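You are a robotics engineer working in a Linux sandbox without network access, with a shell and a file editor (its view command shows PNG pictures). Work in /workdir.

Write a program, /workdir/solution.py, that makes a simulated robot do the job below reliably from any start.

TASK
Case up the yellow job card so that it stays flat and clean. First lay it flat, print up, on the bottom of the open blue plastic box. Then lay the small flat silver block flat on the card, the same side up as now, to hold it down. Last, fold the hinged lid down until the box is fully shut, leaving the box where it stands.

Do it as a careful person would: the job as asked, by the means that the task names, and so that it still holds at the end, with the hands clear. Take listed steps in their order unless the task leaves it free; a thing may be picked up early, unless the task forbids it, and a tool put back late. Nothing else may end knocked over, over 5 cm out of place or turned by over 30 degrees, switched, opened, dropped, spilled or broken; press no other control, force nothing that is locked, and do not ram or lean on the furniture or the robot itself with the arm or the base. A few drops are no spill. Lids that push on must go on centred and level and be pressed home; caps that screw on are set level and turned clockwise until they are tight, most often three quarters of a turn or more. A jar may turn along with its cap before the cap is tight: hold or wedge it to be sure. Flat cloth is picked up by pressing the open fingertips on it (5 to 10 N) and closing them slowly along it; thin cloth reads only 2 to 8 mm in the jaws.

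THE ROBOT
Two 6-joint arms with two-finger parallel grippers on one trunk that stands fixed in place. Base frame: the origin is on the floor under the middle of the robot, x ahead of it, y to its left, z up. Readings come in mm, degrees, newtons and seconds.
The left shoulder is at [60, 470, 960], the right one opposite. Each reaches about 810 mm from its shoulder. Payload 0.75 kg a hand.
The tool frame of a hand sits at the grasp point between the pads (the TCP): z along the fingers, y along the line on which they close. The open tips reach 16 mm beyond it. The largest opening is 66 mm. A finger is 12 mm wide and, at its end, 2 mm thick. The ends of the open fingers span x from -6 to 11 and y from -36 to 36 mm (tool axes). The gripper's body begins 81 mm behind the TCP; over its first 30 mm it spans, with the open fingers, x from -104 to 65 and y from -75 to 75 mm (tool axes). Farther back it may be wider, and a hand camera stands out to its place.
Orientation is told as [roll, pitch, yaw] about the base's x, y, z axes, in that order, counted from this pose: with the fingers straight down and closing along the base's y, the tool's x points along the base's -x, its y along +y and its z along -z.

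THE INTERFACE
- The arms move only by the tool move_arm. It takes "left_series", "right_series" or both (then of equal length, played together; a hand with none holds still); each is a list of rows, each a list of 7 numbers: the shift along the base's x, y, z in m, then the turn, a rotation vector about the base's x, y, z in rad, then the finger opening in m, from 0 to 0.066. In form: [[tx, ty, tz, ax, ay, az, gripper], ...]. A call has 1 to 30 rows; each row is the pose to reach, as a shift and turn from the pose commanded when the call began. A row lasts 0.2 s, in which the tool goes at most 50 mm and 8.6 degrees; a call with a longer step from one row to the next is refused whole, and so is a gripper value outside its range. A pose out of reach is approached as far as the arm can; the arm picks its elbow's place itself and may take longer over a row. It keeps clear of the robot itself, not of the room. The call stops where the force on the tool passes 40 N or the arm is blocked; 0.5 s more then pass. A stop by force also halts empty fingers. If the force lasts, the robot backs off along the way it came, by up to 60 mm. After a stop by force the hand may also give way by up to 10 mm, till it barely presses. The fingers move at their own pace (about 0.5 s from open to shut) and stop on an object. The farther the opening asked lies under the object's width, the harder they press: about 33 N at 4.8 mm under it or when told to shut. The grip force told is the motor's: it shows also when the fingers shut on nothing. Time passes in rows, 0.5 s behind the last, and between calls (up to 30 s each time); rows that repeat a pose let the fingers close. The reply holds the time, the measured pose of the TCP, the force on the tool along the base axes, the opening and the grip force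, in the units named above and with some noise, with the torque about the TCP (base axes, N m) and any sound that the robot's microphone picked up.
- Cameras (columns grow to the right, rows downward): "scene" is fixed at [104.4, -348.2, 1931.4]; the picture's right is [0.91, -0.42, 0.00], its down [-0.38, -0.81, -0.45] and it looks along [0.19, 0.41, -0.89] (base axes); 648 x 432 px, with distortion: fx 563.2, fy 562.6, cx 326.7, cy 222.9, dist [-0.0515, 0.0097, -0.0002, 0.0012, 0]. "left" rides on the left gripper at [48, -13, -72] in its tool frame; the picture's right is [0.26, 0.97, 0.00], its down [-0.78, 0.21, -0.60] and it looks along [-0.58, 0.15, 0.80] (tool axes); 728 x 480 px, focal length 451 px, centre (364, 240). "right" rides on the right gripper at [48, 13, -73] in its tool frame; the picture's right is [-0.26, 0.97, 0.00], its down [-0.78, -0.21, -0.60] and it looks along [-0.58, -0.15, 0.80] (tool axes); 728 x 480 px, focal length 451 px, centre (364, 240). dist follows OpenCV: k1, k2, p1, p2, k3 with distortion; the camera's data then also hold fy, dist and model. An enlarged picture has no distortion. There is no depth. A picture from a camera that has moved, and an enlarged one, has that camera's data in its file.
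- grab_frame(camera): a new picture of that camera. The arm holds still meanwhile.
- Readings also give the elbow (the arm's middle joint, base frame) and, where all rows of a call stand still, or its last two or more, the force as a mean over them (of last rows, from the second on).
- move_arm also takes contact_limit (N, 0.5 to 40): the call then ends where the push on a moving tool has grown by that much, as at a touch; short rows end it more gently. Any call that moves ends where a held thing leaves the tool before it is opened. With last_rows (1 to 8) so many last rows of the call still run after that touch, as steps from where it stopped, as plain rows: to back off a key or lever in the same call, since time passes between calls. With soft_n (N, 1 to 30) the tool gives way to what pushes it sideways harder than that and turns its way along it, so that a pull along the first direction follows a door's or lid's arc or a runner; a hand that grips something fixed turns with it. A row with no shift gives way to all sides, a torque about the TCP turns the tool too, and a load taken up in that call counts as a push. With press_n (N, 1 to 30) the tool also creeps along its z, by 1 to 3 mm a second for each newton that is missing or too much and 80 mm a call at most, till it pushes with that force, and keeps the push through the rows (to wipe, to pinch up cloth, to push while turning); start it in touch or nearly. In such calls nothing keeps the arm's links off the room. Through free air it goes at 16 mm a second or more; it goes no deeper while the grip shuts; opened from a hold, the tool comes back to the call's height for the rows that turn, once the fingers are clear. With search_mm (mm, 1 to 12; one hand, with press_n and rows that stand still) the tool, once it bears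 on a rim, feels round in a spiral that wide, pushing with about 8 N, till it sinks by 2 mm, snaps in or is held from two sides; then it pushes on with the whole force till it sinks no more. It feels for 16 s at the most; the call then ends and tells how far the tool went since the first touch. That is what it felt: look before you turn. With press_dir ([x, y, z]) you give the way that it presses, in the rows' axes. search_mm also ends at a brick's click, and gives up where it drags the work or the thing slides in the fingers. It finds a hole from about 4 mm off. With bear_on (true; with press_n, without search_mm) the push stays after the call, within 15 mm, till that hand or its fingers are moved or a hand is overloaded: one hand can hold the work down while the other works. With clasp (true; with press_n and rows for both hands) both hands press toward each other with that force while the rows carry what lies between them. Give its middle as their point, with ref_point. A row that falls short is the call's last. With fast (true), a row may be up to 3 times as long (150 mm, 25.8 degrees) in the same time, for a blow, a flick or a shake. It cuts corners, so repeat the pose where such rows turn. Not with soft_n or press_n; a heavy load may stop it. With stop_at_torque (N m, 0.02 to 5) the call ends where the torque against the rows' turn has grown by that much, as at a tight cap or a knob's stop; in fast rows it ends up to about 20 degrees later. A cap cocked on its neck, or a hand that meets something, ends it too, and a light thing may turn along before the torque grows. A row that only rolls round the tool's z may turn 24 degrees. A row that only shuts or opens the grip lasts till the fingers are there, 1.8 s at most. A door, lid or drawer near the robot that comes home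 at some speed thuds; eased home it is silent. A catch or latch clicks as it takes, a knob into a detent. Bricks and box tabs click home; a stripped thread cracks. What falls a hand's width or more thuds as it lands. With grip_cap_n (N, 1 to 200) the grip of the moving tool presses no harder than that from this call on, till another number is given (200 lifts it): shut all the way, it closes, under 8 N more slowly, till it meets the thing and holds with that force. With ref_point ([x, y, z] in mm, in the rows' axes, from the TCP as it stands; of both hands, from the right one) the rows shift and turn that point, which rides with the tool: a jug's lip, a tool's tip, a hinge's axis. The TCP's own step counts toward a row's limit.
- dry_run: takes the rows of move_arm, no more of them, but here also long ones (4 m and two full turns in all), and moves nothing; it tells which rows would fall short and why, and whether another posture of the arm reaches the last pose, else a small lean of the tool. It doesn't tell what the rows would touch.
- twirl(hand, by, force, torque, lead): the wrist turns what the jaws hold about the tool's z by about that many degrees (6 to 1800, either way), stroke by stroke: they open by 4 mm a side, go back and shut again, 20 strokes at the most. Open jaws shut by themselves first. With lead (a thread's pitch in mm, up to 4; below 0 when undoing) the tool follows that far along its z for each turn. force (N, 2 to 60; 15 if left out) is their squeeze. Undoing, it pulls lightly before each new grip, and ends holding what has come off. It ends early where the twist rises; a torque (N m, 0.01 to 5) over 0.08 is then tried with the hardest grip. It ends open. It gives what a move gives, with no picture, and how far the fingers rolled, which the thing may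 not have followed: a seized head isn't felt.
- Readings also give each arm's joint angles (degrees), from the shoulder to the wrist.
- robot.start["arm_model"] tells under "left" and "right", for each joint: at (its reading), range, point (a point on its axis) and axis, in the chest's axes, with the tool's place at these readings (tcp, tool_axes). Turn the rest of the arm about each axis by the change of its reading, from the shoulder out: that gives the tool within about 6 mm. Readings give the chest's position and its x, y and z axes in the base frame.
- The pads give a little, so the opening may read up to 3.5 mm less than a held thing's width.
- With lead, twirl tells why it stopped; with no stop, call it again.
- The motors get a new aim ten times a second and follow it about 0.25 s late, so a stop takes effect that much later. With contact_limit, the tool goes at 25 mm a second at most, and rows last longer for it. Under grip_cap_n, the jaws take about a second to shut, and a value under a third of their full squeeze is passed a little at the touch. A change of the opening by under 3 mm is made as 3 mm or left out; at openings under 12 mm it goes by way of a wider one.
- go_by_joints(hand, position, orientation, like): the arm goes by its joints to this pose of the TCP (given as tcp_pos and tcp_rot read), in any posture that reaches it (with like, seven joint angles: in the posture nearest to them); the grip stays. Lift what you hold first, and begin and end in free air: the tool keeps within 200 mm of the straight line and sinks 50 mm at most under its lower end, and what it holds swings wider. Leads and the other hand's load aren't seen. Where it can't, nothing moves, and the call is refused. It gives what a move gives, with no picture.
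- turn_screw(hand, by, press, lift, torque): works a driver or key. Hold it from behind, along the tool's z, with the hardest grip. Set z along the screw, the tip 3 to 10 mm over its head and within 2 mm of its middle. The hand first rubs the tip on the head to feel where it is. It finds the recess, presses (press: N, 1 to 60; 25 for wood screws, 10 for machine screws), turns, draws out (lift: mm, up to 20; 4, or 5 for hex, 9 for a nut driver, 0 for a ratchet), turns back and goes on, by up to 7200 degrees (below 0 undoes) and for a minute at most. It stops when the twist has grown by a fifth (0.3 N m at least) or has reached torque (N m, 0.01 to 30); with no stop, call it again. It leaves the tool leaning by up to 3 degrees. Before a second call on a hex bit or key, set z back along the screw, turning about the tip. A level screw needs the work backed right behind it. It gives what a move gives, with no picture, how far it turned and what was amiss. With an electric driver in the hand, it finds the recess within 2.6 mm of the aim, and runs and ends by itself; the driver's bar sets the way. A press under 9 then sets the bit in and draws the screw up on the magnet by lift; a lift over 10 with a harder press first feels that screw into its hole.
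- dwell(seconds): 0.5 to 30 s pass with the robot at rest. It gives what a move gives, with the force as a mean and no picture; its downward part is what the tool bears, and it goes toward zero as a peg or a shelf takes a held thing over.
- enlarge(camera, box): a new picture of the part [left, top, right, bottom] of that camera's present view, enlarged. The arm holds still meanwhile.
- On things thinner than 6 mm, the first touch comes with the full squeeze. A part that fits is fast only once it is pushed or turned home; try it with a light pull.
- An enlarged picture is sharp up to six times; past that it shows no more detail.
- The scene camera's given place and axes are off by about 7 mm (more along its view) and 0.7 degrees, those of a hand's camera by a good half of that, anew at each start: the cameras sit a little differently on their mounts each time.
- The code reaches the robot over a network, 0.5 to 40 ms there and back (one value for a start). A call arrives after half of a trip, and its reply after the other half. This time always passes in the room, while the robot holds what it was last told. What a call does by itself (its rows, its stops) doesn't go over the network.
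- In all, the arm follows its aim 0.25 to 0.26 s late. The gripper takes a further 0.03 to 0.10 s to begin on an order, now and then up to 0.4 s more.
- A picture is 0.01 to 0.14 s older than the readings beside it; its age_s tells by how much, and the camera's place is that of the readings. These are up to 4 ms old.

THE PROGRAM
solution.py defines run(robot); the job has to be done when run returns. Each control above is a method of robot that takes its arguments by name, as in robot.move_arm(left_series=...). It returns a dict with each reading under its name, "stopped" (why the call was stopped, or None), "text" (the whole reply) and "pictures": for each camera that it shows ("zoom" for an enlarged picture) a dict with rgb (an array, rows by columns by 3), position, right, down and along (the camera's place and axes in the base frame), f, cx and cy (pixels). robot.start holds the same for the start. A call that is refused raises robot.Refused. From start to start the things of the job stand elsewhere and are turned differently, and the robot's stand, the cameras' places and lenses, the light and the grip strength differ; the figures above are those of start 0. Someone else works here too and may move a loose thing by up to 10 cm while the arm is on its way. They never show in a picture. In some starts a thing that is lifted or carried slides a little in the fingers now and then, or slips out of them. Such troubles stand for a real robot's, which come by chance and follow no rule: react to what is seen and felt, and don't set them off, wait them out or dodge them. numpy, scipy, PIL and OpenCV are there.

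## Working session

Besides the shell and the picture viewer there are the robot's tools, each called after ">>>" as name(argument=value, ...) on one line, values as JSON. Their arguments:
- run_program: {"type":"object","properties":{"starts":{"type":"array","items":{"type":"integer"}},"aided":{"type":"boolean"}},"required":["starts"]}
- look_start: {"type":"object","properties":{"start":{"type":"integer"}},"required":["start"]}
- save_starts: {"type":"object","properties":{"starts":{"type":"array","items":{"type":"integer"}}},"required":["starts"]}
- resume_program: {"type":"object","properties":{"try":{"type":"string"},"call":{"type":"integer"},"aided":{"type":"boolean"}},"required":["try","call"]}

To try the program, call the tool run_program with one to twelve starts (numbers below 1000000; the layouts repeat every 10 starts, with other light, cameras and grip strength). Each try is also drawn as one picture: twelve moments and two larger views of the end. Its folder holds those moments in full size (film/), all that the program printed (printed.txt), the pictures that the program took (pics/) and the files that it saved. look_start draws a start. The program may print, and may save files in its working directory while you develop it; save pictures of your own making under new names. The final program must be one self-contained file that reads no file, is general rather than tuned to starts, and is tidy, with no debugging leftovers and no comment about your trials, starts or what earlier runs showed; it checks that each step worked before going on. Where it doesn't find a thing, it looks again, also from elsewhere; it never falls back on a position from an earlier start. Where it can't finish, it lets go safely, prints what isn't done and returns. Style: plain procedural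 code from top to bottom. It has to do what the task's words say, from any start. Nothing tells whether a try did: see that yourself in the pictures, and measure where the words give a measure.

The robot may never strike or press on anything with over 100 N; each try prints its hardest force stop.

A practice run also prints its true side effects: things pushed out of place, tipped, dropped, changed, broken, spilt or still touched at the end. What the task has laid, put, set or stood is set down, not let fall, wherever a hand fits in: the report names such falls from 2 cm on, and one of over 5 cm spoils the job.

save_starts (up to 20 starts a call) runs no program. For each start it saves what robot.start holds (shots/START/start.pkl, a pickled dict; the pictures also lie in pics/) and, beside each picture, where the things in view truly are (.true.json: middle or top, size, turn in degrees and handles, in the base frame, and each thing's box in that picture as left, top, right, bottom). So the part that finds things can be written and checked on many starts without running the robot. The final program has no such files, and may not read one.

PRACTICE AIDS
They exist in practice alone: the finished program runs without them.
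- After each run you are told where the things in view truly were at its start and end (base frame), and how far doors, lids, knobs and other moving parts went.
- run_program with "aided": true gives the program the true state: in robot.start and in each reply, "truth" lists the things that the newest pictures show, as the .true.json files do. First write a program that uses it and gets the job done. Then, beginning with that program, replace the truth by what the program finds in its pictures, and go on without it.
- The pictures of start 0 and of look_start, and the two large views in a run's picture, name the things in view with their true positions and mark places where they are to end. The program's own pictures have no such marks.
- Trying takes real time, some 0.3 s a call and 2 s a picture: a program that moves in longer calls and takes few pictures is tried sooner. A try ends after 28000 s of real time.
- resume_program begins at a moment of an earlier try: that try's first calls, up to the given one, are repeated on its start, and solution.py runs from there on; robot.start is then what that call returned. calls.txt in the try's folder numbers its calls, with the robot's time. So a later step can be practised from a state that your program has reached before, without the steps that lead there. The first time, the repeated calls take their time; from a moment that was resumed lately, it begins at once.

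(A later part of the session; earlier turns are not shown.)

```bash
cd /workdir && wc -l main.py && sed -n 1,420p main.py
```

```text
800 main.py
"""Case up the job card: card into the box, block onto the card, lid shut.

Lengths are in mm and angles in degrees.  A pose is (position, axes), the axes being the columns
of a rotation matrix.  Things are found by laying their known shapes on colour outlines.
"""
import cv2
import numpy as np
from scipy.optimize import least_squares
from scipy.spatial.transform import Rotation

DOWN = np.diag([-1.0, 1.0, -1.0])
SIDE = {"left": 1, "right": -1}
HAND_LENGTH, REACH = 200.0, 585.0
OPEN = 66.0
FINGER = np.array([[x, y, 16] for x in (-1.4, 8.1) for y in (0, 1.4)]
                  + [[x, y, -30] for x in (-16.8, 16.8) for y in (3.8, 23.1)])
TIP = np.array([3.3, 0.0, 16.0])
CAMERA, SIGHT = np.array([48.0, -13.0, -72.0]), np.array([-0.54, 0.14, 0.83])

CARD = np.array([76.0, 127.0, 2.0])
BLOCK = np.array([25.0, 35.0, 9.0])
# The box's own frame lies under its middle, with x toward the hinge.
TRAY_RINGS = ((60, 96, 20, 0), (63, 98.5, 24, 6), (69.2, 104.8, 24.4, 43))
LID_RINGS = ((69.2, 104.8, 24.4, 45), (65.5, 101, 24, 69), (61, 96.5, 20, 71.5))
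HINGE = np.array([71.0, 0.0, 45.0])
FLOOR, RIM, LID_TOP = 4.0, 43.0, 71.5
WIDE_OPEN, LAST_ANGLE, AJAR = 105.0, 15.0, 2.5
LID_ANGLES = (WIDE_OPEN, 90.0, 75.0, AJAR)

now = {}
bench = {}
sounds = []
opening = {"left": OPEN, "right": OPEN}
mount = {"left": (np.zeros(3), 0.0), "right": (np.zeros(3), 0.0)}


def check(condition, trouble):
    if not condition:
        raise RuntimeError(trouble)


# Geometry

def turn(x=0.0, y=0.0, z=0.0):
    return Rotation.from_euler("xyz", [x, y, z], degrees=True).as_matrix()


def spin(vector):
    return Rotation.from_rotvec(vector).as_matrix()


def between(start, end):
    return Rotation.from_matrix(end @ start.T).as_rotvec()


def aligned(axes, direction, target):
    """The axes after the shortest turn that brings direction onto target."""
    return Rotation.align_vectors([target], [direction])[0].as_matrix() @ axes


def wrap(angle, period=180):
    return (angle + period / 2) % period - period / 2


def tilt(axes):
    return np.degrees(np.arccos(min(axes[2, 2], 1.0)))


def cuboid(size):
    return np.array([[x, y, z] for x in (-0.5, 0.5) for y in (-0.5, 0.5) for z in (0, 1)]) * size


def rounded(rings):
    """The corners of stacked rounded rectangles, each given as (half x, half y, radius, z)."""
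    return np.array([[sx * (a - r + r * np.cos(t)), sy * (b - r + r * np.sin(t)), z] for a, b, r, z in rings
                     for t in np.linspace(0, np.pi / 2, 5) for sx in (1, -1) for sy in (1, -1)])


def swung(points, angle):
    return (points - HINGE) @ turn(y=angle).T + HINGE


# Moving

def tcp(hand):
    return np.array(now[hand + "_tcp_pos"], float), turn(*now[hand + "_tcp_rot"]) @ DOWN


def shoulder(hand):
    return np.add(now["chest position"], now["arm_model"][hand]["point"][1])


def follow(robot, hand, path, step=35.0, swing=7.0, **options):
    """Go through the poses in straight lines, each kept within the arm's reach."""
    poses = [tcp(hand)]
    for end, end_axes in path:
        wrist = end - HAND_LENGTH * end_axes[:, 2] - shoulder(hand)
        end = end - wrist * max(0.0, 1 - REACH / np.linalg.norm(wrist))
        start, axes = poses[-1]
        twist = between(axes, end_axes)
        count = int(max(np.linalg.norm(end - start) / step, np.degrees(np.linalg.norm(twist)) / swing)) + 1
        poses += [(start + (end - start) * k / count, spin(twist * k / count) @ axes) for k in range(1, count + 1)]
    for first in range(0, len(poses) - 1, 30):
        start, axes = poses[first]
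        rows = [[*(p - start) / 1000, *between(axes, r), opening[hand] / 1000] for p, r in poses[first + 1:first + 31]]
        now.update(robot.move_arm(**{hand + "_series": np.array(rows).tolist()}, **options))
        sounds.extend(line for line in now["text"].splitlines() if line.startswith("heard"))
        check(not now["stopped"], now["stopped"])
        if "short by" in now["text"]:
            break
    return poses[-1]


def move(robot, hand, *path, within=6.0, step=35.0):
    """Follow the poses, then make up for what the soft joints leave of the way."""
    end, axes = follow(robot, hand, path, step)
    for _ in range(3):
        p, r = tcp(hand)
        if max(np.linalg.norm(end - p), 100 * np.linalg.norm(between(r, axes))) < within:
            break
        follow(robot, hand, [(end, axes)], step)


def shift(robot, hand, by, **options):
    p, r = tcp(hand)
    move(robot, hand, (p + by, r), **options)


def grip(robot, hand, width):
    opening[hand] = width
    follow(robot, hand, [tcp(hand)] * 4)
    return now[hand + "_grip_width"]


def holding(hand):
    return opening[hand] == 0 and now[hand + "_grip_width"] > 0.6


def press(robot, hand, force, rows=5):
    """Sink and bear down with this force; gives how far the tool sank."""
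    p, r = tcp(hand)
    follow(robot, hand, [(p, r)] * rows, press_n=force, press_dir=[0, 0, -1])
    return p[2] - tcp(hand)[0][2]


def touch_down(robot, hand, force):
    for rows in (6, 6, 15, 30, 30, 30, 30):
        if press(robot, hand, force, rows) < 1.5:
            return
    check(False, "the hand found nothing to rest on")


def park(robot, hand):
    """Rise clear of the things and wait beside them."""
    home = shoulder(hand) + [240, -60 * SIDE[hand], 190]
    shift(robot, hand, [0, 0, max(0.0, home[2] - 30 - tcp(hand)[0][2])], within=30)
    opening[hand] = OPEN
    move(robot, hand, (home, DOWN), within=30)


def facing(hand, target, axes, distance):
    """The pose with these axes from which the hand's camera sees the target between the fingers."""
    return target - axes @ ((CAMERA + distance * SIGHT) * [1, SIDE[hand], 1]), axes


def viewpoint(hand, target, heading, slope, distance, roll=0.0):
    sight = turn(y=slope, z=heading)[:, 0]
    axes = turn(y=slope - 57, z=heading) @ DOWN
    axes = aligned(axes, axes @ (SIGHT * [1, SIDE[hand], 1]), sight)
    return facing(hand, target, spin(sight * np.radians(roll)) @ axes, distance)


# Pictures

def pixels(view, points):
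    local = (points - view["at"]) @ view["axes"].T
    return local[..., :2] / np.maximum(local[..., 2:], 5.0) * view["f"] + view["centre"]


def on_plane(view, points, height):
    rays = np.c_[(points - view["centre"]) / view["f"], np.ones(len(points))] @ view["axes"]
    return view["at"] + rays * ((height - view["at"][2]) / np.minimum(rays[:, 2], -0.05))[:, None]


def sample(image, points):
    """The image's values at these pixels (rows by columns by 2), 0 beyond its border."""
    return cv2.remap(image.astype(np.float32), points.astype(np.float32), None, cv2.INTER_LINEAR)


def grown(mask, by):
    return cv2.dilate(mask.astype(np.uint8), np.ones((2 * by + 1, 2 * by + 1), np.uint8)) > 0


def shrunk(mask, by):
    return ~grown(~mask, by)


def silhouette(view, solids):
    mask = np.zeros(view["rgb"].shape[:2], np.uint8)
    for solid in solids:
        cv2.fillConvexPoly(mask, cv2.convexHull(np.clip(pixels(view, solid), -9000, 9000).round().astype(np.int32)), 1)
    return mask > 0


def calibrate(view):
    """The camera's offset on its mount that lays the finger model on the dark fingers, and its score."""
    light = np.log(view["rgb"].max(2) + 10)
    spots, normals = [], []
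    for solid in view["fingers"]:
        flat = pixels(view, solid)
        hull = cv2.convexHull(flat.astype(np.float32), returnPoints=False).ravel()
        for a, b in zip(hull, np.roll(hull, -1)):
            (du, dv), (near, far) = flat[b] - flat[a], sorted((a, b))
            if near < 4 and np.hypot(du, dv) > 12:
                shares = np.linspace(0.1, 0.9, 10) if far < 4 else np.linspace(0.02, 0.55, 16)
                spots += [solid[near] + share * (solid[far] - solid[near]) for share in shares]
                normals += [np.array([dv, -du]) / np.hypot(du, dv)] * len(shares)
    best = np.zeros(3)
    for pitch, count, reach in ((1.25, 12, 5.0), (0.4, 5, 2.5), (0.12, 5, 1.5)):
        offsets = best + pitch * np.mgrid[(slice(-count, count + 1),) * 3].reshape(3, -1).T
        flat = pixels(view, np.array(spots) - (offsets @ view["tool"].T)[:, None])
        contrast = sample(light, flat + reach * np.array(normals)) - sample(light, flat - reach * np.array(normals))
        score = np.tanh(contrast / 0.5).mean(1)
        best = offsets[score.argmax()]
    return best, score.max()


def make_view(picture):
    """A picture without distortion, with its camera and its colour masks."""
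    rgb, f, cx, cy = (picture[key] for key in ("rgb", "f", "cx", "cy"))
    if "dist" in picture:
        lens, ideal = (np.array([[f, 0, cx], [0, fy, cy], [0, 0, 1]]) for fy in (picture["fy"], f))
        rgb = cv2.undistort(rgb, lens, np.array(picture["dist"]), None, ideal)
    rgb = cv2.GaussianBlur(rgb.astype(np.float32), (0, 0), 1.0)
    red, green, blue = np.log(np.moveaxis(rgb, 2, 0) + 6)
    yellowish = (2 * green - red - blue > 0.42) & (green - blue > 0.45) & (rgb[..., 1] > 50)
    brown = (red - blue > 0.2) & (red - green > 0.08) & (rgb[..., 0] > 40) & ~yellowish
    warmth = red - blue - (np.median((red - blue)[brown]) if brown.mean() > 0.02 else 0.6)
    redness = red - green - (np.median((red - green)[brown]) if brown.mean() > 0.02 else 0.25)
    gold = rgb[..., 1] - rgb[..., 2]
    middle = (cv2.dilate(gold, np.ones((7, 7))) + cv2.erode(gold, np.ones((7, 7)))) / 2
    position = np.array(picture["position"], float)
    return {"rgb": rgb, "f": f, "centre": np.array([cx, cy]), "at": position, "pivot": position, "gold": gold,
            "redness": redness, "axes": np.array([picture[key] for key in ("right", "down", "along")], float), "warmth": warmth,
            "free": np.ones(gold.shape, bool), "blue": (warmth < -0.8) & (blue - green > 0.15),
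            "wood": (redness > -0.1) & (warmth > -0.3) & (rgb[..., 0] > 30) & ~yellowish,
            "yellow": shrunk(grown(shrunk(yellowish, 2) | (grown(shrunk(yellowish, 1), 2) & (gold > middle)), 6), 6)}


def look(robot, camera):
    now.update(robot.grab_frame(camera=camera))
    view = make_view(now["pictures"][camera])
    if camera in SIDE:
        p, r = tcp(camera)
        fingers = [(FINGER + [0, now[camera + "_grip_width"] / 2, 0]) * [1, side, 1] @ r.T + p for side in (1, -1)]
        view.update(pivot=p, tool=r, fingers=fingers)
        if mount[camera][1] < 0.75 and opening[camera] == OPEN:
            mount[camera] = max(mount[camera], calibrate(view), key=lambda result: result[1])
        view["at"] = view["at"] + r @ mount[camera][0]
        view["free"] = ~grown(silhouette(view, [np.vstack([f, 1.5 * f[4:] - 0.5 * f[:4]]) for f in fingers]), 7)
    return view


def seen_from(view, thing):
    """The same view in the thing's own frame."""
    return {**view, "at": (view["at"] - thing["origin"]) @ thing["axes"], "axes": view["axes"] @ thing["axes"]}


# Finding things

def outline(mask, usable):
    mask = cv2.morphologyEx(mask.astype(np.uint8), cv2.MORPH_OPEN, np.ones((3, 3), np.uint8))
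    contours = cv2.findContours(mask, cv2.RETR_EXTERNAL, cv2.CHAIN_APPROX_NONE)[0]
    points = np.vstack([c[:, 0] for c in contours if len(c) > 24] + [np.zeros((0, 2), int)])
    inner = (points > 3).all(1) & (points < np.array(mask.shape[::-1]) - 4).all(1)
    return points[inner & usable[points[:, 1], points[:, 0]]].astype(float)


def outside(view, solids, points):
    """How many pixels each point lies outside the silhouette of the convex solids."""
    result = np.full(len(points), np.inf)
    for solid in solids:
        flat = pixels(view, solid)
        hull = flat[cv2.convexHull(flat.astype(np.float32), returnPoints=False).ravel()]
        edge = np.roll(hull, -1, 0) - hull
        normal = edge[:, ::-1] * [1, -1] / (np.linalg.norm(edge, axis=1)[:, None] + 1e-9)
        result = np.minimum(result, (points @ normal.T - (hull * normal).sum(1)).max(1))
    return result


def fit(view, mask, points, solids, place, yaw, lean=(0.0, 0.0), give=(20.0, 3.0, 3.0)):
    """Lay the solids on the outline points, starting from this place and yaw.

    The hand truly leans some degrees from its reading, so the view may turn about its pivot.
    "place" and "yaw" hold with that lean undone, "origin" and "axes" in the view as given.
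    "match" tells how well the outline is met, how well the mask fills it and how much is in sight.
    """
    def posed(x):
        return [view["pivot"] + (s @ turn(z=x[3]).T + x[:3] - view["pivot"]) @ turn(x[4], x[5]) for s in solids]

    def misfit(x, scale):
        gap = (outside(view, posed(x), some) + 0.5) / scale
        return np.r_[np.sign(gap) * np.sqrt(np.log1p(gap ** 2)), 3 * (x - start)[[2, 4, 5]] / give]

    x = start = np.r_[place, yaw, lean]
    size = np.ptp(pixels(view, np.vstack(posed(x))), axis=0).max()
    points = points[np.abs(outside(view, posed(x), points)) < 0.3 * size]
    if len(points) < 25:
        return {"match": 0.0}
    some = points[::1 + len(points) // 300]
    for scale in (size / 10, size / 40 + 1, 1.2):
        x = least_squares(misfit, x, args=(scale,), max_nfev=30).x
    shape = silhouette(view, posed(x))
    whole = cv2.arcLength(cv2.convexHull(pixels(view, np.vstack(posed(x))).astype(np.float32)), True)
    visible = len(outline(shape, view["free"])) + 1
    found = min((np.abs(outside(view, posed(x), points) + 0.5) < 1.8).sum() / visible, 1.0)
    filled = (mask & shape & view["free"]).sum() / ((shape & view["free"]).sum() + 1)
    level = turn(x[4], x[5]).T
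    return {"place": x[:3], "yaw": x[3], "level": level, "axes": level @ turn(z=x[3]),
            "origin": view["pivot"] + level @ (x[:3] - view["pivot"]),
            "match": found * filled * (visible / whole) ** 0.4}


def best_of(fits, least, height=0.0, doubt=np.inf):
    good = [thing for thing in fits if thing["match"] > least and abs(thing["place"][2] - height) < doubt]
    return max(good, key=lambda thing: thing["match"], default=None)


def patches(view, mask, height, smallest, largest):
    """Middle, yaw and size of the mask's patches, taken to lie at this height, with an area in the range."""
    found = []
    for contour in cv2.findContours(mask.astype(np.uint8), cv2.RETR_EXTERNAL, cv2.CHAIN_APPROX_SIMPLE)[0]:
        flat = on_plane(view, contour[:, 0].astype(float), height)[:, :2].astype(np.float32)
        middle, size, angle = cv2.minAreaRect(flat)
        if smallest < cv2.contourArea(flat) < largest and min(size) > 0.4 * smallest ** 0.5:
            found.append((np.r_[middle, height], wrap(angle if size[0] < size[1] else angle + 90), sorted(size)))
    return found


def see_box(view, box=None, angles=(WIDE_OPEN,)):
    points = outline(view["blue"], view["free"] & grown(shrunk(view["wood"], 1), 6))
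    mask = view["blue"] | view["yellow"]
    guesses = [(box["place"], box["yaw"])] if box else []
    for middle, _, _ in patches(view, grown(view["blue"], 3), bench["height"] + 50, 12000, 250000):
        guesses += [(middle - turn(z=yaw) @ [35, 0, 50], yaw) for yaw in (0, -40, 40)]
    fits = []
    for place, yaw in guesses:
        for angle in angles:
            solids = [rounded(TRAY_RINGS), swung(rounded(LID_RINGS), angle)]
            fits.append({**fit(view, mask, points, solids, place, yaw, give=(40.0, 3.0, 3.0)), "angle": angle})
        if best_of(fits, 0.6):
            break
    return best_of(fits, 0.3, bench["height"], bench["doubt"])


def see_card(view, card=None):
    points = outline(view["yellow"], view["free"])
    guesses = [(card["place"], card["yaw"])] if card else []
    for mask in (view["yellow"], grown(shrunk(view["yellow"], 12), 12)):
        guesses += [(middle, yaw) for middle, yaw, _ in patches(view, mask, bench["height"], 3000, 20000)]
    fits = [fit(view, view["yellow"], points, [cuboid(CARD)], *guess) for guess in guesses]
    return best_of(fits, 0.3, bench["height"], bench["doubt"])


def see_card_in(view, box, height, pitch):
    """The card's own pose in the box's frame; it is expected about this high and pitched this much."""
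    inner = seen_from(view, box)
    points = outline(view["yellow"], view["free"])
    return best_of([fit({**inner, "pivot": middle}, view["yellow"], points, [cuboid(CARD)], middle, yaw, (pitch, 0), (40.0, 15.0, 15.0))
                    for middle, yaw, _ in patches(inner, view["yellow"], height, 3000, 20000)
                    if np.abs(middle[:2]).max() < 170], 0.4)


def see_block(view):
    """The block's top, which is a grey patch on the wood; its sides mirror the wood."""
    grey = (view["warmth"] < -0.22) & view["free"]
    fits = []
    for middle, yaw, size in patches(view, grey, bench["height"] + BLOCK[2], 450, 1700):
        if np.abs(np.log(size / BLOCK[:2])).max() < 0.35:
            top = [cuboid([*BLOCK[:2], 0.01])]
            patch = silhouette(view, [cuboid([*size, 0.01]) @ turn(z=yaw).T + middle])
            mask = view["warmth"] < np.median(view["warmth"][patch]) / 2
            around = grown(patch, 8) & ~grown(patch, 3) & view["free"]
            block = fit(view, mask, outline(mask & grown(patch, 4), view["free"]), top, middle, yaw)
            block["match"] *= view["wood"][around].mean() * np.exp(-abs(np.log(size[1] / size[0] * BLOCK[0] / BLOCK[1])))
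            fits.append(block)
    return best_of(fits, 0.4, bench["height"] + BLOCK[2], bench["doubt"])


def see_edge(view, card, image):
    """A point on the bench's right edge, abreast of the card, and the edge's yaw.

    The edge is the nearest straight line past which the image's values drop.  Where it is out
    of sight, the point is as far as the bench is seen and the yaw is None.
    """
    ahead, out, slopes = np.arange(-110, 111, 4.0)[:, None], np.arange(-30, 450, 1.0), np.linspace(-0.25, 0.25, 26)
    clear = view["free"] & ~grown(silhouette(view, [cuboid(CARD) @ card["axes"].T + card["origin"]]), 5)
    shares, steps, reach = [], [], []
    for slope in slopes:
        grid = np.stack(np.broadcast_arrays(ahead, -out - slope * ahead, 0.0), axis=-1)
        flat = pixels(view, card["origin"] + grid @ card["level"].T)
        known = cv2.blur(sample(clear, flat), (13, 1)) > 0.99
        step = cv2.filter2D(sample(image, flat), -1, np.array([[1, 2, 2, 2, 1, 0, -1, -2, -2, -2, -1]]) / 8)
        shares.append(((step > 0.04) & known).sum(0) / (known.sum(0) + 6))
        steps.append((np.clip(step, -0.3, 0.3) * known).sum(0) / (known.sum(0) + 6))
        reach.append(out[known.sum(0) > 15].max(initial=0))
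    lines = np.flatnonzero(np.max(shares, 0) > 0.6)
    if not len(lines):
        return card["place"] - [0, min(reach), 0], None
    steps = np.array(steps)[:, lines[0]:lines[0] + 15]
    slope, offset = np.unravel_index(steps.argmax(), steps.shape)
    return card["place"] - [0, out[lines[0] + offset], 0], -np.degrees(np.arctan(slopes[slope]))


def search(robot, name, see):
    """Find a thing in the scene camera, or else with the hands' cameras from places along the bench."""
    thing = see(look(robot, "scene"))
    for hand, ahead, inward in [(hand, *spot) for spot in ((380, 220), (380, 420), (480, 250), (380, 40)) for hand in SIDE]:
        if thing:
            break
```

```bash
cd /workdir && sed -n 420,900p main.py
```

```text
            break
        target = np.r_[shoulder(hand)[:2] + [ahead, -inward * SIDE[hand]], bench["height"]]
        move(robot, hand, viewpoint(hand, target, -35 * SIDE[hand], 55, 420), within=30)
        thing = see(look(robot, hand))
        park(robot, hand)
    check(thing, f"the {name} is not to be seen")
    return thing


def find_box(robot):
    return search(robot, "box", lambda view: see_box(view, angles=LID_ANGLES))


def observe(robot, box):
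    """The left camera's view and the box in it."""
    view = look(robot, "left")
    box = see_box(view, box)
    check(box, "the left camera lost sight of the box")
    return view, box


def oversee(robot, box):
    """Bring the left camera over the box, at the side that the right hand leaves free."""
    for _ in range(3):
        expected = box["place"]
        axes = turn(z=box["yaw"])
        move(robot, "left", viewpoint("left", expected + axes @ [32, 0, 28], box["yaw"] - 71, 64, 340, -130), within=12)
        view, box = observe(robot, box)
        if np.linalg.norm(box["place"] - expected) < 40:
            break
    bench.update(height=box["place"][2], doubt=35.0)
    return view, box


# The card

def drag(robot, card, goal, goal_yaw):
    """Slide the card with two fingertips pressed on it, unless it turns out to lie elsewhere."""
    twist = wrap(goal_yaw - card["yaw"])
    axes = card["level"] @ turn(z=goal_yaw - twist / 2) @ DOWN
    spot = turn(z=goal_yaw - twist) @ [0, 15, CARD[2]] - axes @ TIP
    opening["right"] = 44.0
    for height in (45, 10, 0):
        if height:
            move(robot, "right", (card["place"] + spot + [0, 0, height], axes), within=4 + height / 10)
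        else:
            press(robot, "right", 5)
        seen = see_card(look(robot, "right"), card)
        if not seen or np.linalg.norm((seen["place"] - card["place"])[:2]) > 15:
            break
        card = seen
    else:
        p, r = tcp("right")
        end = (goal + turn(z=twist) @ (p - card["place"]))[:2]
        for _ in range(2):
            follow(robot, "right", [(np.r_[end, tcp("right")[0][2]], turn(z=twist) @ r)], 12, 4, press_n=5)
        card = {**card, "place": goal, "yaw": goal_yaw}
    shift(robot, "right", [0, 0, 60], within=15)
    opening["right"] = OPEN
    return seen if seen and height else card


def slide_to_edge(robot, card):
    """Slide the card until one end stands out over the bench's right edge."""
    for _ in range(9):
        move(robot, "right", viewpoint("right", card["place"] + [0, -45, 0], -60, 65, 345), within=12)
        view, expected = look(robot, "right"), card["place"]
        card = see_card(view, card)
        check(card, "the right camera lost sight of the card")
        if np.linalg.norm(card["place"] - expected) > 40:
            continue
        edge, edge_yaw = see_edge(view, card, view["redness"])
        along, inward, _ = turn(z=edge_yaw or 0.0).T
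        overhang = CARD[1] / 2 - (card["place"] - edge) @ inward
        easy = np.clip(edge[0], *(shoulder("right")[0] + np.array([320, 400])))
        if edge_yaw is None:
            check(overhang < -40, "the bench's edge is not to be seen")
        elif 30 < overhang < 50 and abs(wrap(card["yaw"] - edge_yaw)) < 8 and abs(easy - edge[0]) < 25:
            return {**card, "yaw": wrap(card["yaw"])}
        wanted = 0 if edge_yaw is None else 39
        card = drag(robot, card, edge + along * (easy - edge[0]) + inward * (CARD[1] / 2 - wanted), edge_yaw or 0.0)
    check(False, "the card does not come to the bench's edge")


def take_card(robot, card):
    """Pinch the overhanging end by its faces, with the hand level, and lift it."""
    level = turn(x=90) @ DOWN
    move(robot, "right", (card["place"] + [-40, -70, 130], turn(x=45) @ DOWN), within=30)
    for _ in range(4):
        expected, frame = card["place"], turn(z=wrap(card["yaw"]))
        move(robot, "right", (expected + frame @ [-55, -118, 55], frame @ level))
        view = look(robot, "right")
        card = see_card(view, card)
        check(card, "the right camera lost sight of the card")
        if np.linalg.norm(card["place"] - expected) < 15:
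            break
    edge, edge_yaw = see_edge(view, card, np.log(view["rgb"][..., 0] + 6) / 3)
    check(edge_yaw is None or card["place"][1] - edge[1] < CARD[1] / 2 - 5, "the card no longer stands out over the edge")
    frame = turn(z=wrap(card["yaw"]))
    axes = card["level"] @ frame @ turn(z=-12) @ level
    hold = card["place"] + frame @ [-12, 7 - CARD[1] / 2, 2]
    move(robot, "right", (hold - 42 * axes[:, 2], axes), within=3)
    move(robot, "right", (hold, axes), within=2, step=15)
    width = grip(robot, "right", 0)
    if not 0.6 < width < 4:
        grip(robot, "right", OPEN)
        shift(robot, "right", -50 * axes[:, 2])
        check(False, "the fingers missed the card")
    shift(robot, "right", [0, 0, 25], step=15, within=10)
    return card["level"] @ frame


def fingertip_on(view, card, axes):
    """Where the upper fingertip lies on the held card: the notch that it makes in the yellow."""
    spots = np.array([[u, v, CARD[2]] for u in range(-34, 19) for v in range(-58, -24)]) @ card["axes"].T + card["origin"]
    dark, light = (sample(view["gold"], pixels(view, spots[:, None] + np.array(steps) @ axes.T[[0, 2]])).mean(1) for steps in (
        [(0, -1.5), (-3, -1.5), (3, -1.5), (-4, -5), (4, -5)], [(0, 1.5), (-4, 1.5), (4, 1.5), (-7.5, -2), (7.5, -2), (-9, -5), (9, -5)]))
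    return spots[(light - dark).argmax()]


def see_held_card(robot, box, height, pitch):
    """The box, and in its frame the held card and the right tool's true pose."""
    view, box = observe(robot, box)
    card = see_card_in(view, box, height, pitch)
    check(card and holding("right"), "the card is not seen in the fingers")
    axes = turn(z=-box["yaw"]) @ tcp("right")[1]
    axes = aligned(axes, axes[:, 1], card["axes"][:, 2])
    return box, card, (fingertip_on(seen_from(view, box), card, axes) - axes @ (TIP + [0, 1, 0]), axes)


def lay_card(robot, box, frame):
    """Set the far edge on the box's floor, then let the near edge down on the lower finger."""
    pitch, far, half = 30.0, 70.0, CARD[1] / 2
    sloped = turn(x=-pitch)
    level, axes = frame @ turn(z=-np.degrees(np.arctan2(frame[1, 0], frame[0, 0]))), frame.T @ tcp("right")[1]
    for y, z in ((-125, RIM + 32), (far - 10, RIM + 22)):
        frame = turn(z=box["yaw"])
        move(robot, "right", (box["place"] + frame @ ([-4, y, z] + sloped @ [-12, 7 - 2 * half, 0]), level @ frame @ sloped @ axes), step=25)
        _, box = observe(robot, box)

    def reading(p, r):
        """What the arm has to read for the tool to have this pose in the box's frame."""
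        frame = turn(z=box["yaw"])
        return read[0] + frame @ (p - true[0]), frame @ r @ true[1].T @ frame.T @ read[1]

    height = RIM + 22
    for _ in range(6):
        box, card, true = see_held_card(robot, box, height + half * sloped[1, 2], pitch)
        read = tcp("right")
        axes = card["axes"] * [np.sign(card["axes"][1, 1]), np.sign(card["axes"][1, 1]), 1]
        edge = card["origin"] + half * axes[:, 1]
        ready = edge[2] < FLOOR + 24 and np.abs(edge[:2] - [-2, far]).max() < 5
        near = np.abs(edge[:2] - [-2, far]).max() < 15
        height = FLOOR + (3 if ready else 15 if near else RIM + 10)
        change = sloped @ axes.T
        pose = [-2, far, height] + change @ (true[0] - edge), change @ true[1]
        move(robot, "right", reading(*pose), within=2.5, step=10)
        if ready:
            break
    check(ready, "the card does not come into place over the box's floor")

    steep = turn(y=-18) @ turn(x=17) @ turn(z=-8) @ DOWN
    across = (pose[0] - 6 * pose[1][:, 2])[0]
    grip(robot, "right", 14)
    for share, slope, depth, width in ((0.4, 23, 20, 30), (0.7, 17, 18, 50), (1, 13, 12, OPEN), (1.1, 9, 2, OPEN)):
        axes = spin(between(pose[1], steep) * share) @ pose[1]
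        rest = [across, far, FLOOR] + turn(x=-slope) @ [0, -CARD[1], 0]
        opening["right"] = width
        move(robot, "right", reading(rest - axes @ (TIP - [0, width / 2 + 0.08 * depth, depth]), axes), within=4, step=8)
    shift(robot, "right", [0, 0, 30], step=15, within=10)
    shift(robot, "right", -80 * tcp("right")[1][:, 2], within=20)


def card_in_box(view, box):
    """The card, in the box's frame, if it lies flat on the floor."""
    card = see_card_in(view, box, FLOOR, 0)
    if card and tilt(card["axes"]) < 6 and card["origin"][2] < FLOOR + 9 and (np.abs(card["origin"][:2]) < [25, 38]).all():
        return card
    return None


def put_card(robot):
    view, box = oversee(robot, find_box(robot))
    if card_in_box(view, box):
        return
    park(robot, "left")
    card = slide_to_edge(robot, search(robot, "card", see_card))
    _, box = oversee(robot, box)
    lay_card(robot, box, take_card(robot, card))
    park(robot, "right")
    check(card_in_box(*observe(robot, box)), "the card does not lie flat on the box's floor")


# The block

def take_block(robot, block):
    """Grip the block by two sides with the hand pitched, which lets it reach into the box."""
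    heights = [120, 40, 0]
    for _ in range(10):
        heading = wrap(block["yaw"] + 15, 90) - 15
        width = BLOCK[0] if abs(wrap(block["yaw"] - heading)) > 45 else BLOCK[1]
        axes = turn(y=-22, z=heading) @ DOWN
        height = heights.pop(0)
        opening["left"] = OPEN if height > 100 else width + 24
        hold = block["place"] + [0, 0, 4 - BLOCK[2]] - axes @ TIP
        move(robot, "left", (hold + turn(z=heading) @ [min(18 - 0.85 * height, 0), 0, height], axes), within=1.8 + height / 15, step=12 + height / 5)
        expected, block = block["place"], see_block(look(robot, "left"))
        check(block, "the left camera lost sight of the block")
        if np.linalg.norm((block["place"] - expected)[:2]) > 5 + height / 4:
            shift(robot, "left", [0, 0, max(0, 40 - height)], within=10)
            heights = [120, 40, 0] if height > 100 else [40, 0]
        if not heights:
            break
    check(not heights, "the block does not lie still")
    if abs(grip(robot, "left", 0) - width + 1) > 3:
        grip(robot, "left", OPEN)
        check(False, "the fingers missed the block")
    p, r = tcp("left")
    shift(robot, "left", [0, 0, 25], step=15, within=10)
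    return (block["place"] - [0, 0, BLOCK[2]] - p) @ r, turn(z=-heading) @ r


def lay_block(robot, box, card, base, axes):
    """Set the block on the card's middle; base is the middle of its underside in tool axes."""
    reach = box["place"] - shoulder("left")
    axes = turn(z=np.clip(np.degrees(np.arctan2(reach[1], reach[0])), -55, -35) + box["yaw"]) @ axes
    back = -axes[:, 2] * [1, 1, 0] / np.linalg.norm(axes[:2, 2])
    frame = turn(z=box["yaw"])
    card = {"place": box["place"] + frame @ card["origin"], "yaw": box["yaw"] + card["yaw"]}
    high = card["place"][2] + RIM + 25
    p, r = tcp("left")
    move(robot, "left", (np.r_[p[:2], high + 15], r), within=10)
    for _ in range(3):
        expected = card["place"]
        move(robot, "left", (np.r_[(expected + 45 * back)[:2], high] - axes @ base, axes), step=25)
        card = see_card(look(robot, "left"), card)
        check(card and holding("left"), "the card is not seen under the held block")
        if np.linalg.norm((card["place"] - expected)[:2]) < 20:
            break
    spot = card["place"] - axes @ base
    move(robot, "left", (np.r_[spot[:2], tcp("left")[0][2]], axes), (spot + [0, 0, 14], axes), within=3, step=15)
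    touch_down(robot, "left", 3)
    grip(robot, "left", now["left_grip_width"] + 16)
    shift(robot, "left", [0, 0, 30], step=15, within=10)
    shift(robot, "left", 90 * -axes[:, 2], within=20)
    opening["left"] = OPEN


def block_on_card(view, box):
    """Whether something of the block's size lies wholly on the card."""
    card = card_in_box(view, box)
    check(card, "the card does not lie flat on the box's floor")
    on_card = seen_from(seen_from(view, box), card)
    cover = silhouette(on_card, [cuboid(CARD - [3, 3, 0])]) & ~view["yellow"] & view["free"]
    cover = grown(shrunk(cover, 6), 6)
    return bool(patches(on_card, cover, BLOCK[2], 650, 1800))


def put_block(robot):
    view, box = oversee(robot, find_box(robot))
    if block_on_card(view, box):
        return
    card = card_in_box(view, box)
    park(robot, "left")
    lay_block(robot, box, card, *take_block(robot, search(robot, "block", see_block)))
    check(block_on_card(*oversee(robot, box)), "the block does not lie on the card")


# The lid

def astride(box, angle, depth):
    """The open right hand astride the lid's right side, the lower finger this deep under its wall."""
    pitch, play = np.interp(angle, [LAST_ANGLE, WIDE_OPEN], [40, -15]), np.interp(angle, [55, WIDE_OPEN], [0, 15])
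    frame = turn(z=box["yaw"])
    axes = frame @ turn(y=angle) @ turn(x=90 - pitch, z=-20) @ DOWN
    wall = swung(HINGE + [-100, -LID_RINGS[0][1], -play], angle)
    return box["place"] + frame @ wall - axes @ (TIP - [0, OPEN / 2, depth]), box["level"] @ axes


def sight_box(robot, box, angle):
    """The box as the right hand finds it in its posture for this angle of the lid."""
    for _ in range(3):
        expected = box["place"]
        target = expected + turn(z=box["yaw"]) @ [10 + angle / 3, 0, 35 + angle / 4]
        move(robot, "right", facing("right", target, astride(box, angle, 0)[1], 290 + angle / 3), within=10)
        box = see_box(look(robot, "right"), box, LID_ANGLES)
        check(box, "the right camera lost sight of the box")
        if np.linalg.norm(box["place"] - expected) < 35:
            break
    return box


def lower_lid(robot, low):
    """Tip the lid over with one finger, ease it down on the other and draw that out.

    The readings are off by other amounts in each posture, so the way leads from the box as seen
    in the first posture (high) to the box as seen in the last (low).
    """
    def pose(angle):
        share = (high["angle"] - angle) / (high["angle"] - LAST_ANGLE)
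        box = {key: high[key] + share * (low[key] - high[key]) for key in ("place", "yaw")}
        box["level"] = spin(share * between(high["level"], low["level"])) @ high["level"]
        return astride(box, angle, np.interp(angle, [55, WIDE_OPEN], [16, 42]))

    high = sight_box(robot, low, low["angle"])
    move(robot, "right", astride(high, high["angle"], -40), within=4)
    high = see_box(look(robot, "right"), high, [high["angle"]]) or high
    move(robot, "right", astride(high, high["angle"], -15), within=3)
    move(robot, "right", pose(high["angle"]), within=3, step=15)
    for angles in np.array_split(np.linspace(high["angle"], LAST_ANGLE, 19)[1:], 5):
        move(robot, "right", *map(pose, angles), within=3)
    p, r = tcp("right")
    follow(robot, "right", [(p + turn(z=low["yaw"]) @ [0, -45, 4], r)], 48)
    shift(robot, "right", [0, -20, 70], within=15)


def press_lid(robot, box):
    """Press over the catch, harder and harder, until it clicks."""
    axes = box["level"] @ turn(y=-33, z=box["yaw"] + 65) @ DOWN
    spot = box["place"] + turn(z=box["yaw"]) @ [-42, 0, LID_TOP + 6] - axes @ TIP
    move(robot, "right", (spot + [0, 0, 50], axes))
    grip(robot, "right", 0)
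    move(robot, "right", (spot + [0, 0, 10], axes), within=3, step=15)
    touch_down(robot, "right", 4)
    for force in (8, 12, 16, 20, 25, 30):
        last = clicked()
        press(robot, "right", force)
        if last:
            break
    shift(robot, "right", [0, 0, 70], within=20)
    opening["right"] = OPEN


def clicked():
    return any("click" in sound for sound in sounds)


def shut_lid(robot):
    park(robot, "left")
    box = sight_box(robot, find_box(robot), LAST_ANGLE)
    if box["angle"] > AJAR:
        sounds.clear()
        lower_lid(robot, box)
        box = sight_box(robot, box, LAST_ANGLE)
        check(box["angle"] == AJAR, "the lid did not come down")
    press_lid(robot, box)
    check(clicked(), "the catch did not click")
    check(sight_box(robot, box, LAST_ANGLE)["angle"] == AJAR, "the lid stands open")
    park(robot, "right")


def withdraw(robot):
    """Set down what a hand still holds, and take both hands away."""
    for hand in SIDE:
        try:
            if holding(hand):
                touch_down(robot, hand, 5)
                grip(robot, hand, now[hand + "_grip_width"] + 20)
                shift(robot, hand, -40 * tcp(hand)[1][:, 2], within=15)
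            park(robot, hand)
        except (RuntimeError, robot.Refused) as trouble:
            print(f"The {hand} hand could not withdraw: {trouble}")


def run(robot):
    now.update(robot.start)
    bench.update(height=shoulder("left")[2] - 50, doubt=200.0)
    steps = [("lay the card in the box", put_card), ("lay the block on the card", put_block), ("shut the lid", shut_lid)]
    withdraw(robot)
    for done, (name, step) in enumerate(steps):
        for _ in range(6):
            try:
                step(robot)
                break
            except (RuntimeError, robot.Refused) as trouble:
                print(f"Trying to {name}: {trouble}")
                withdraw(robot)
        else:
            print("Not done:", "; ".join(name for name, _ in steps[done:]))
            return
    print("Done: the card lies under the block in the shut box.")
```

```bash
cd /workdir && cat dbg.py && cat tmp/p.sh && cat tmp/rv.py && cat runs/021_start40/printed.txt && wc runs/021_start40/log.txt && ls runs/021_start40 runs/021_start40/pics | head -30
```

```text
# ---- debug wrapper
np.set_printoptions(precision=1,suppress=True,linewidth=250)
import inspect,builtins
def print(*a):
    builtins.print(*a,file=open('log.txt','a'))
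    if str(a[0]).startswith(('Trying','Not done','Done','The ')): builtins.print(*a)
def _who(): return '>'.join(f.function for f in inspect.stack()[2:7][::-1] if f.function not in('run','move','shift','<module>','_w','_f','<lambda>') and 'solution' in f.filename)
def _wrap(name):
    g=globals()[name]
    def _w(*a,**k):
        t=g(*a,**k)
        if isinstance(t,dict):
            if name=='see_card_in': print(f"   {name} origin {t['origin']} rpy {Rotation.from_matrix(t['axes']).as_euler('xyz',degrees=True)} m {t['match']:.2f}")
            else: print(f"   {name} {t['place']} yaw {t['yaw']:.1f} lean {np.degrees(Rotation.from_matrix(t['level']).as_rotvec())[:2]} m {t['match']:.2f} {t.get('angle','')}")
        elif name=='see_held_card': print('   tool in box',t[2][0],'tip on card',(t[2][0]+t[2][1]@TIP-t[1]['origin'])@t[1]['axes'],'tool yaw on card %.1f'%np.degrees(np.arctan2(*(t[1]['axes'].T@t[2][1][:,2])[:2])))
        else: print('  ',name,t)
        return t
    globals()[name]=_w
for _n in ('see_box','see_card','see_card_in','see_block','see_edge','see_held_card','block_on_card'): _wrap(_n)
_look=look
def look(robot,camera):
    print(f"LOOK {camera} t={now['time']} [{_who()}]")
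    m=mount.get(camera); v=_look(robot,camera)
    if m is not mount.get(camera): print('   calibrate',(mount[camera][0],np.float32(mount[camera][1])))
    T=[f"{x['name'][-5:]} {x['centre']} {x.get('yaw',x.get('now'))} t{x.get('tilt','')}" for x in now.get('truth',[]) if x['name'] in('lunch box lid','lunch box','gauge block','job card') and 'centre' in x]
    if T: print('   TRUE',' | '.join(T))
    return v
_follow=follow
def follow(robot,hand,path,*a,**k):
    try:
        r=_follow(robot,hand,path,*a,**k); return r
    finally:
        p,R=tcp(hand)
        open('fr.txt','a').write(repr([hand,_who(),list(map(float,now[hand+'_joint angles'])),list(map(float,now[hand+'_wrist_force'])),list(map(float,now[hand+'_torque']))])+'\n')
        ex=[l[:160] for l in now['text'].split('\n') if not l.startswith(('left_','right_','chest','time','stops so far','left joints','right joints'))]
        print(f" {hand[0]} t={now['time']} [{_who()}] {p} err {p-path[-1][0]} {np.degrees(np.linalg.norm(between(R,path[-1][1]))):.1f} F {np.linalg.norm(now[hand+'_wrist_force']):.0f} w {now[hand+'_grip_width']} {k.get('press_n','')}",*ex)
#!/bin/bash
# p.sh run from to : compact log
sed -e 's/put_card>\|put_block>\|shut_lid>//; s/\.0\b//g; s/  */ /g; s/ | x lid \[[^]]*\]/ | lid/; s/ t0//g; s/np.float\(32\|64\)//g; s/array//g' $(ls /workdir/runs/$1/log.txt /workdir/runs/$1/printed.txt 2>/dev/null | head -1) | sed -n "${2:-1},${3:-9999}p" | cut -c1-${4:-170}
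"""replay views of a run: views(run) -> list of (file, camera, header, truth line); get(file, mount)"""
import sys,glob,json,re; sys.path.insert(0,'/workdir')
import main
from main import *
np.set_printoptions(precision=1,suppress=True,linewidth=220)
def looks(run):
    L=open((glob.glob(f'/workdir/runs/{run}/log.txt')+[f'/workdir/runs/{run}/printed.txt'])[0]).read().split('\n'); out=[]; w={'l':65.9,'r':65.9}; mt={'left':(np.zeros(3),0),'right':(np.zeros(3),0)}
    F=[f for f in sorted(glob.glob(f'/workdir/runs/{run}/pics/*.png')) if not f.split('/')[-1].startswith('000')]
    n=sum(l.startswith('LOOK') for l in L); F=F[-n:] if len(F)>n else F
    for i,l in enumerate(L):
        m=re.match(r' ([lr]) t=.* w ([\d.]+)',l)
        if m: w[m[1]]=float(m[2])
        if l.startswith('LOOK') and len(out)<len(F):
            cam=l.split()[1]; rest=[]
            for k in L[i+1:]:
                if not k.startswith('   '): break
                rest.append(k)
                m=re.match(r'   calibrate \(array\(\[(.*)\]\), np.float32\((.*)\)\)',k)
                if m and float(m[2])>mt[cam][1]: mt[cam]=(np.array([float(x) for x in m[1].split(',')]),float(m[2]))
            out.append(dict(file=F[len(out)],cam=cam,head=l,rest=rest,w=w.get(cam[0]),mount=mt.get(cam,(0,))[0]))
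    return out
class Fake:
    def __init__(s,r): s.r=r
    def grab_frame(s,camera): return s.r
def get(o):
    j=json.load(open(o['file'][:-3]+'json')); cam=o['cam']
    rgb=cv2.imread(o['file'])[:,:,::-1].copy()
    if cam=='scene' or True:
        pass
    p=dict(rgb=rgb,position=j['position'],right=j['right'],down=j['down'],along=j['along'],f=j['f'],cx=j['cx'],cy=j['cy'])
    for k in('dist','fy'):
        if k in j: p[k]=j[k]
    r={'pictures':{cam:p}}
    if cam!='scene':
        s=SIDE[cam]; A=np.array([[.2588*s,.9659,0],[-.7763,.208*s,-.595],[-.5747,.154*s,.8037]])
        R=Rotation.from_matrix(np.array([p['right'],p['down'],p['along']]).T@A).as_matrix()
        r[cam+'_tcp_pos']=np.array(p['position'])-R@[48,-13*s,-72.5]; r[cam+'_tcp_rot']=Rotation.from_matrix(R@DOWN).as_euler('xyz',degrees=True); r[cam+'_grip_width']=o['w']
        main.mount[cam]=(o['mount'],1.0)
    return look(Fake(r),cam)
def draw(v,mask,solids=(),pts=None):
    im=np.clip(v['rgb'],0,255).astype(np.uint8)[:,:,::-1].copy()
    im[~v['free']]//=2
    for c in cv2.findContours(mask.astype(np.uint8),cv2.RETR_LIST,cv2.CHAIN_APPROX_NONE)[0]: cv2.polylines(im,[c],True,(0,0,255),1)
    if pts is not None:
        for u,w in pts.astype(int): im[w,u]=(255,255,255)
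    for s in solids: cv2.polylines(im,[cv2.convexHull(pixels(v,s).round().astype(np.int32))],True,(0,255,0),1)
    return im
def solid(t,s): return s@t['axes'].T+t['origin']
def grid(T,n,out='/workdir/tmp/a.png',s=1):
    T=[cv2.resize(t,(int(728*s),int(480*s)),interpolation=cv2.INTER_AREA) for t in T]
    while len(T)%n: T.append(T[0]*0)
    cv2.imwrite(out,np.vstack([np.hstack(T[k:k+n]) for k in range(0,len(T),n)]))
Trying to lay the card in the box: the card does not come to the bench's edge
Trying to lay the card in the box: the card does not come to the bench's edge
Trying to lay the card in the box: the card does not come to the bench's edge
Trying to lay the card in the box: the card does not come to the bench's edge
Trying to lay the card in the box: the card does not come to the bench's edge
Trying to lay the card in the box: the card does not come to the bench's edge
Not done: lay the card in the box; lay the block on the card; shut the lid
  924 13743 83499 runs/021_start40/log.txt
runs/021_start40:
calls.txt
film
film.png
fr.txt
log.txt
pics
printed.txt
solution.py

runs/021_start40/pics:
000_left.json
000_left.png
000_right.json
000_right.png
000_scene.json
000_scene.png
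005_scene.json
005_scene.png
007_left.json
007_left.png
011_scene.json
011_scene.png
013_right.json
013_right.png
015_right.json
015_right.png
018_right.json
018_right.png
020_right.json
```

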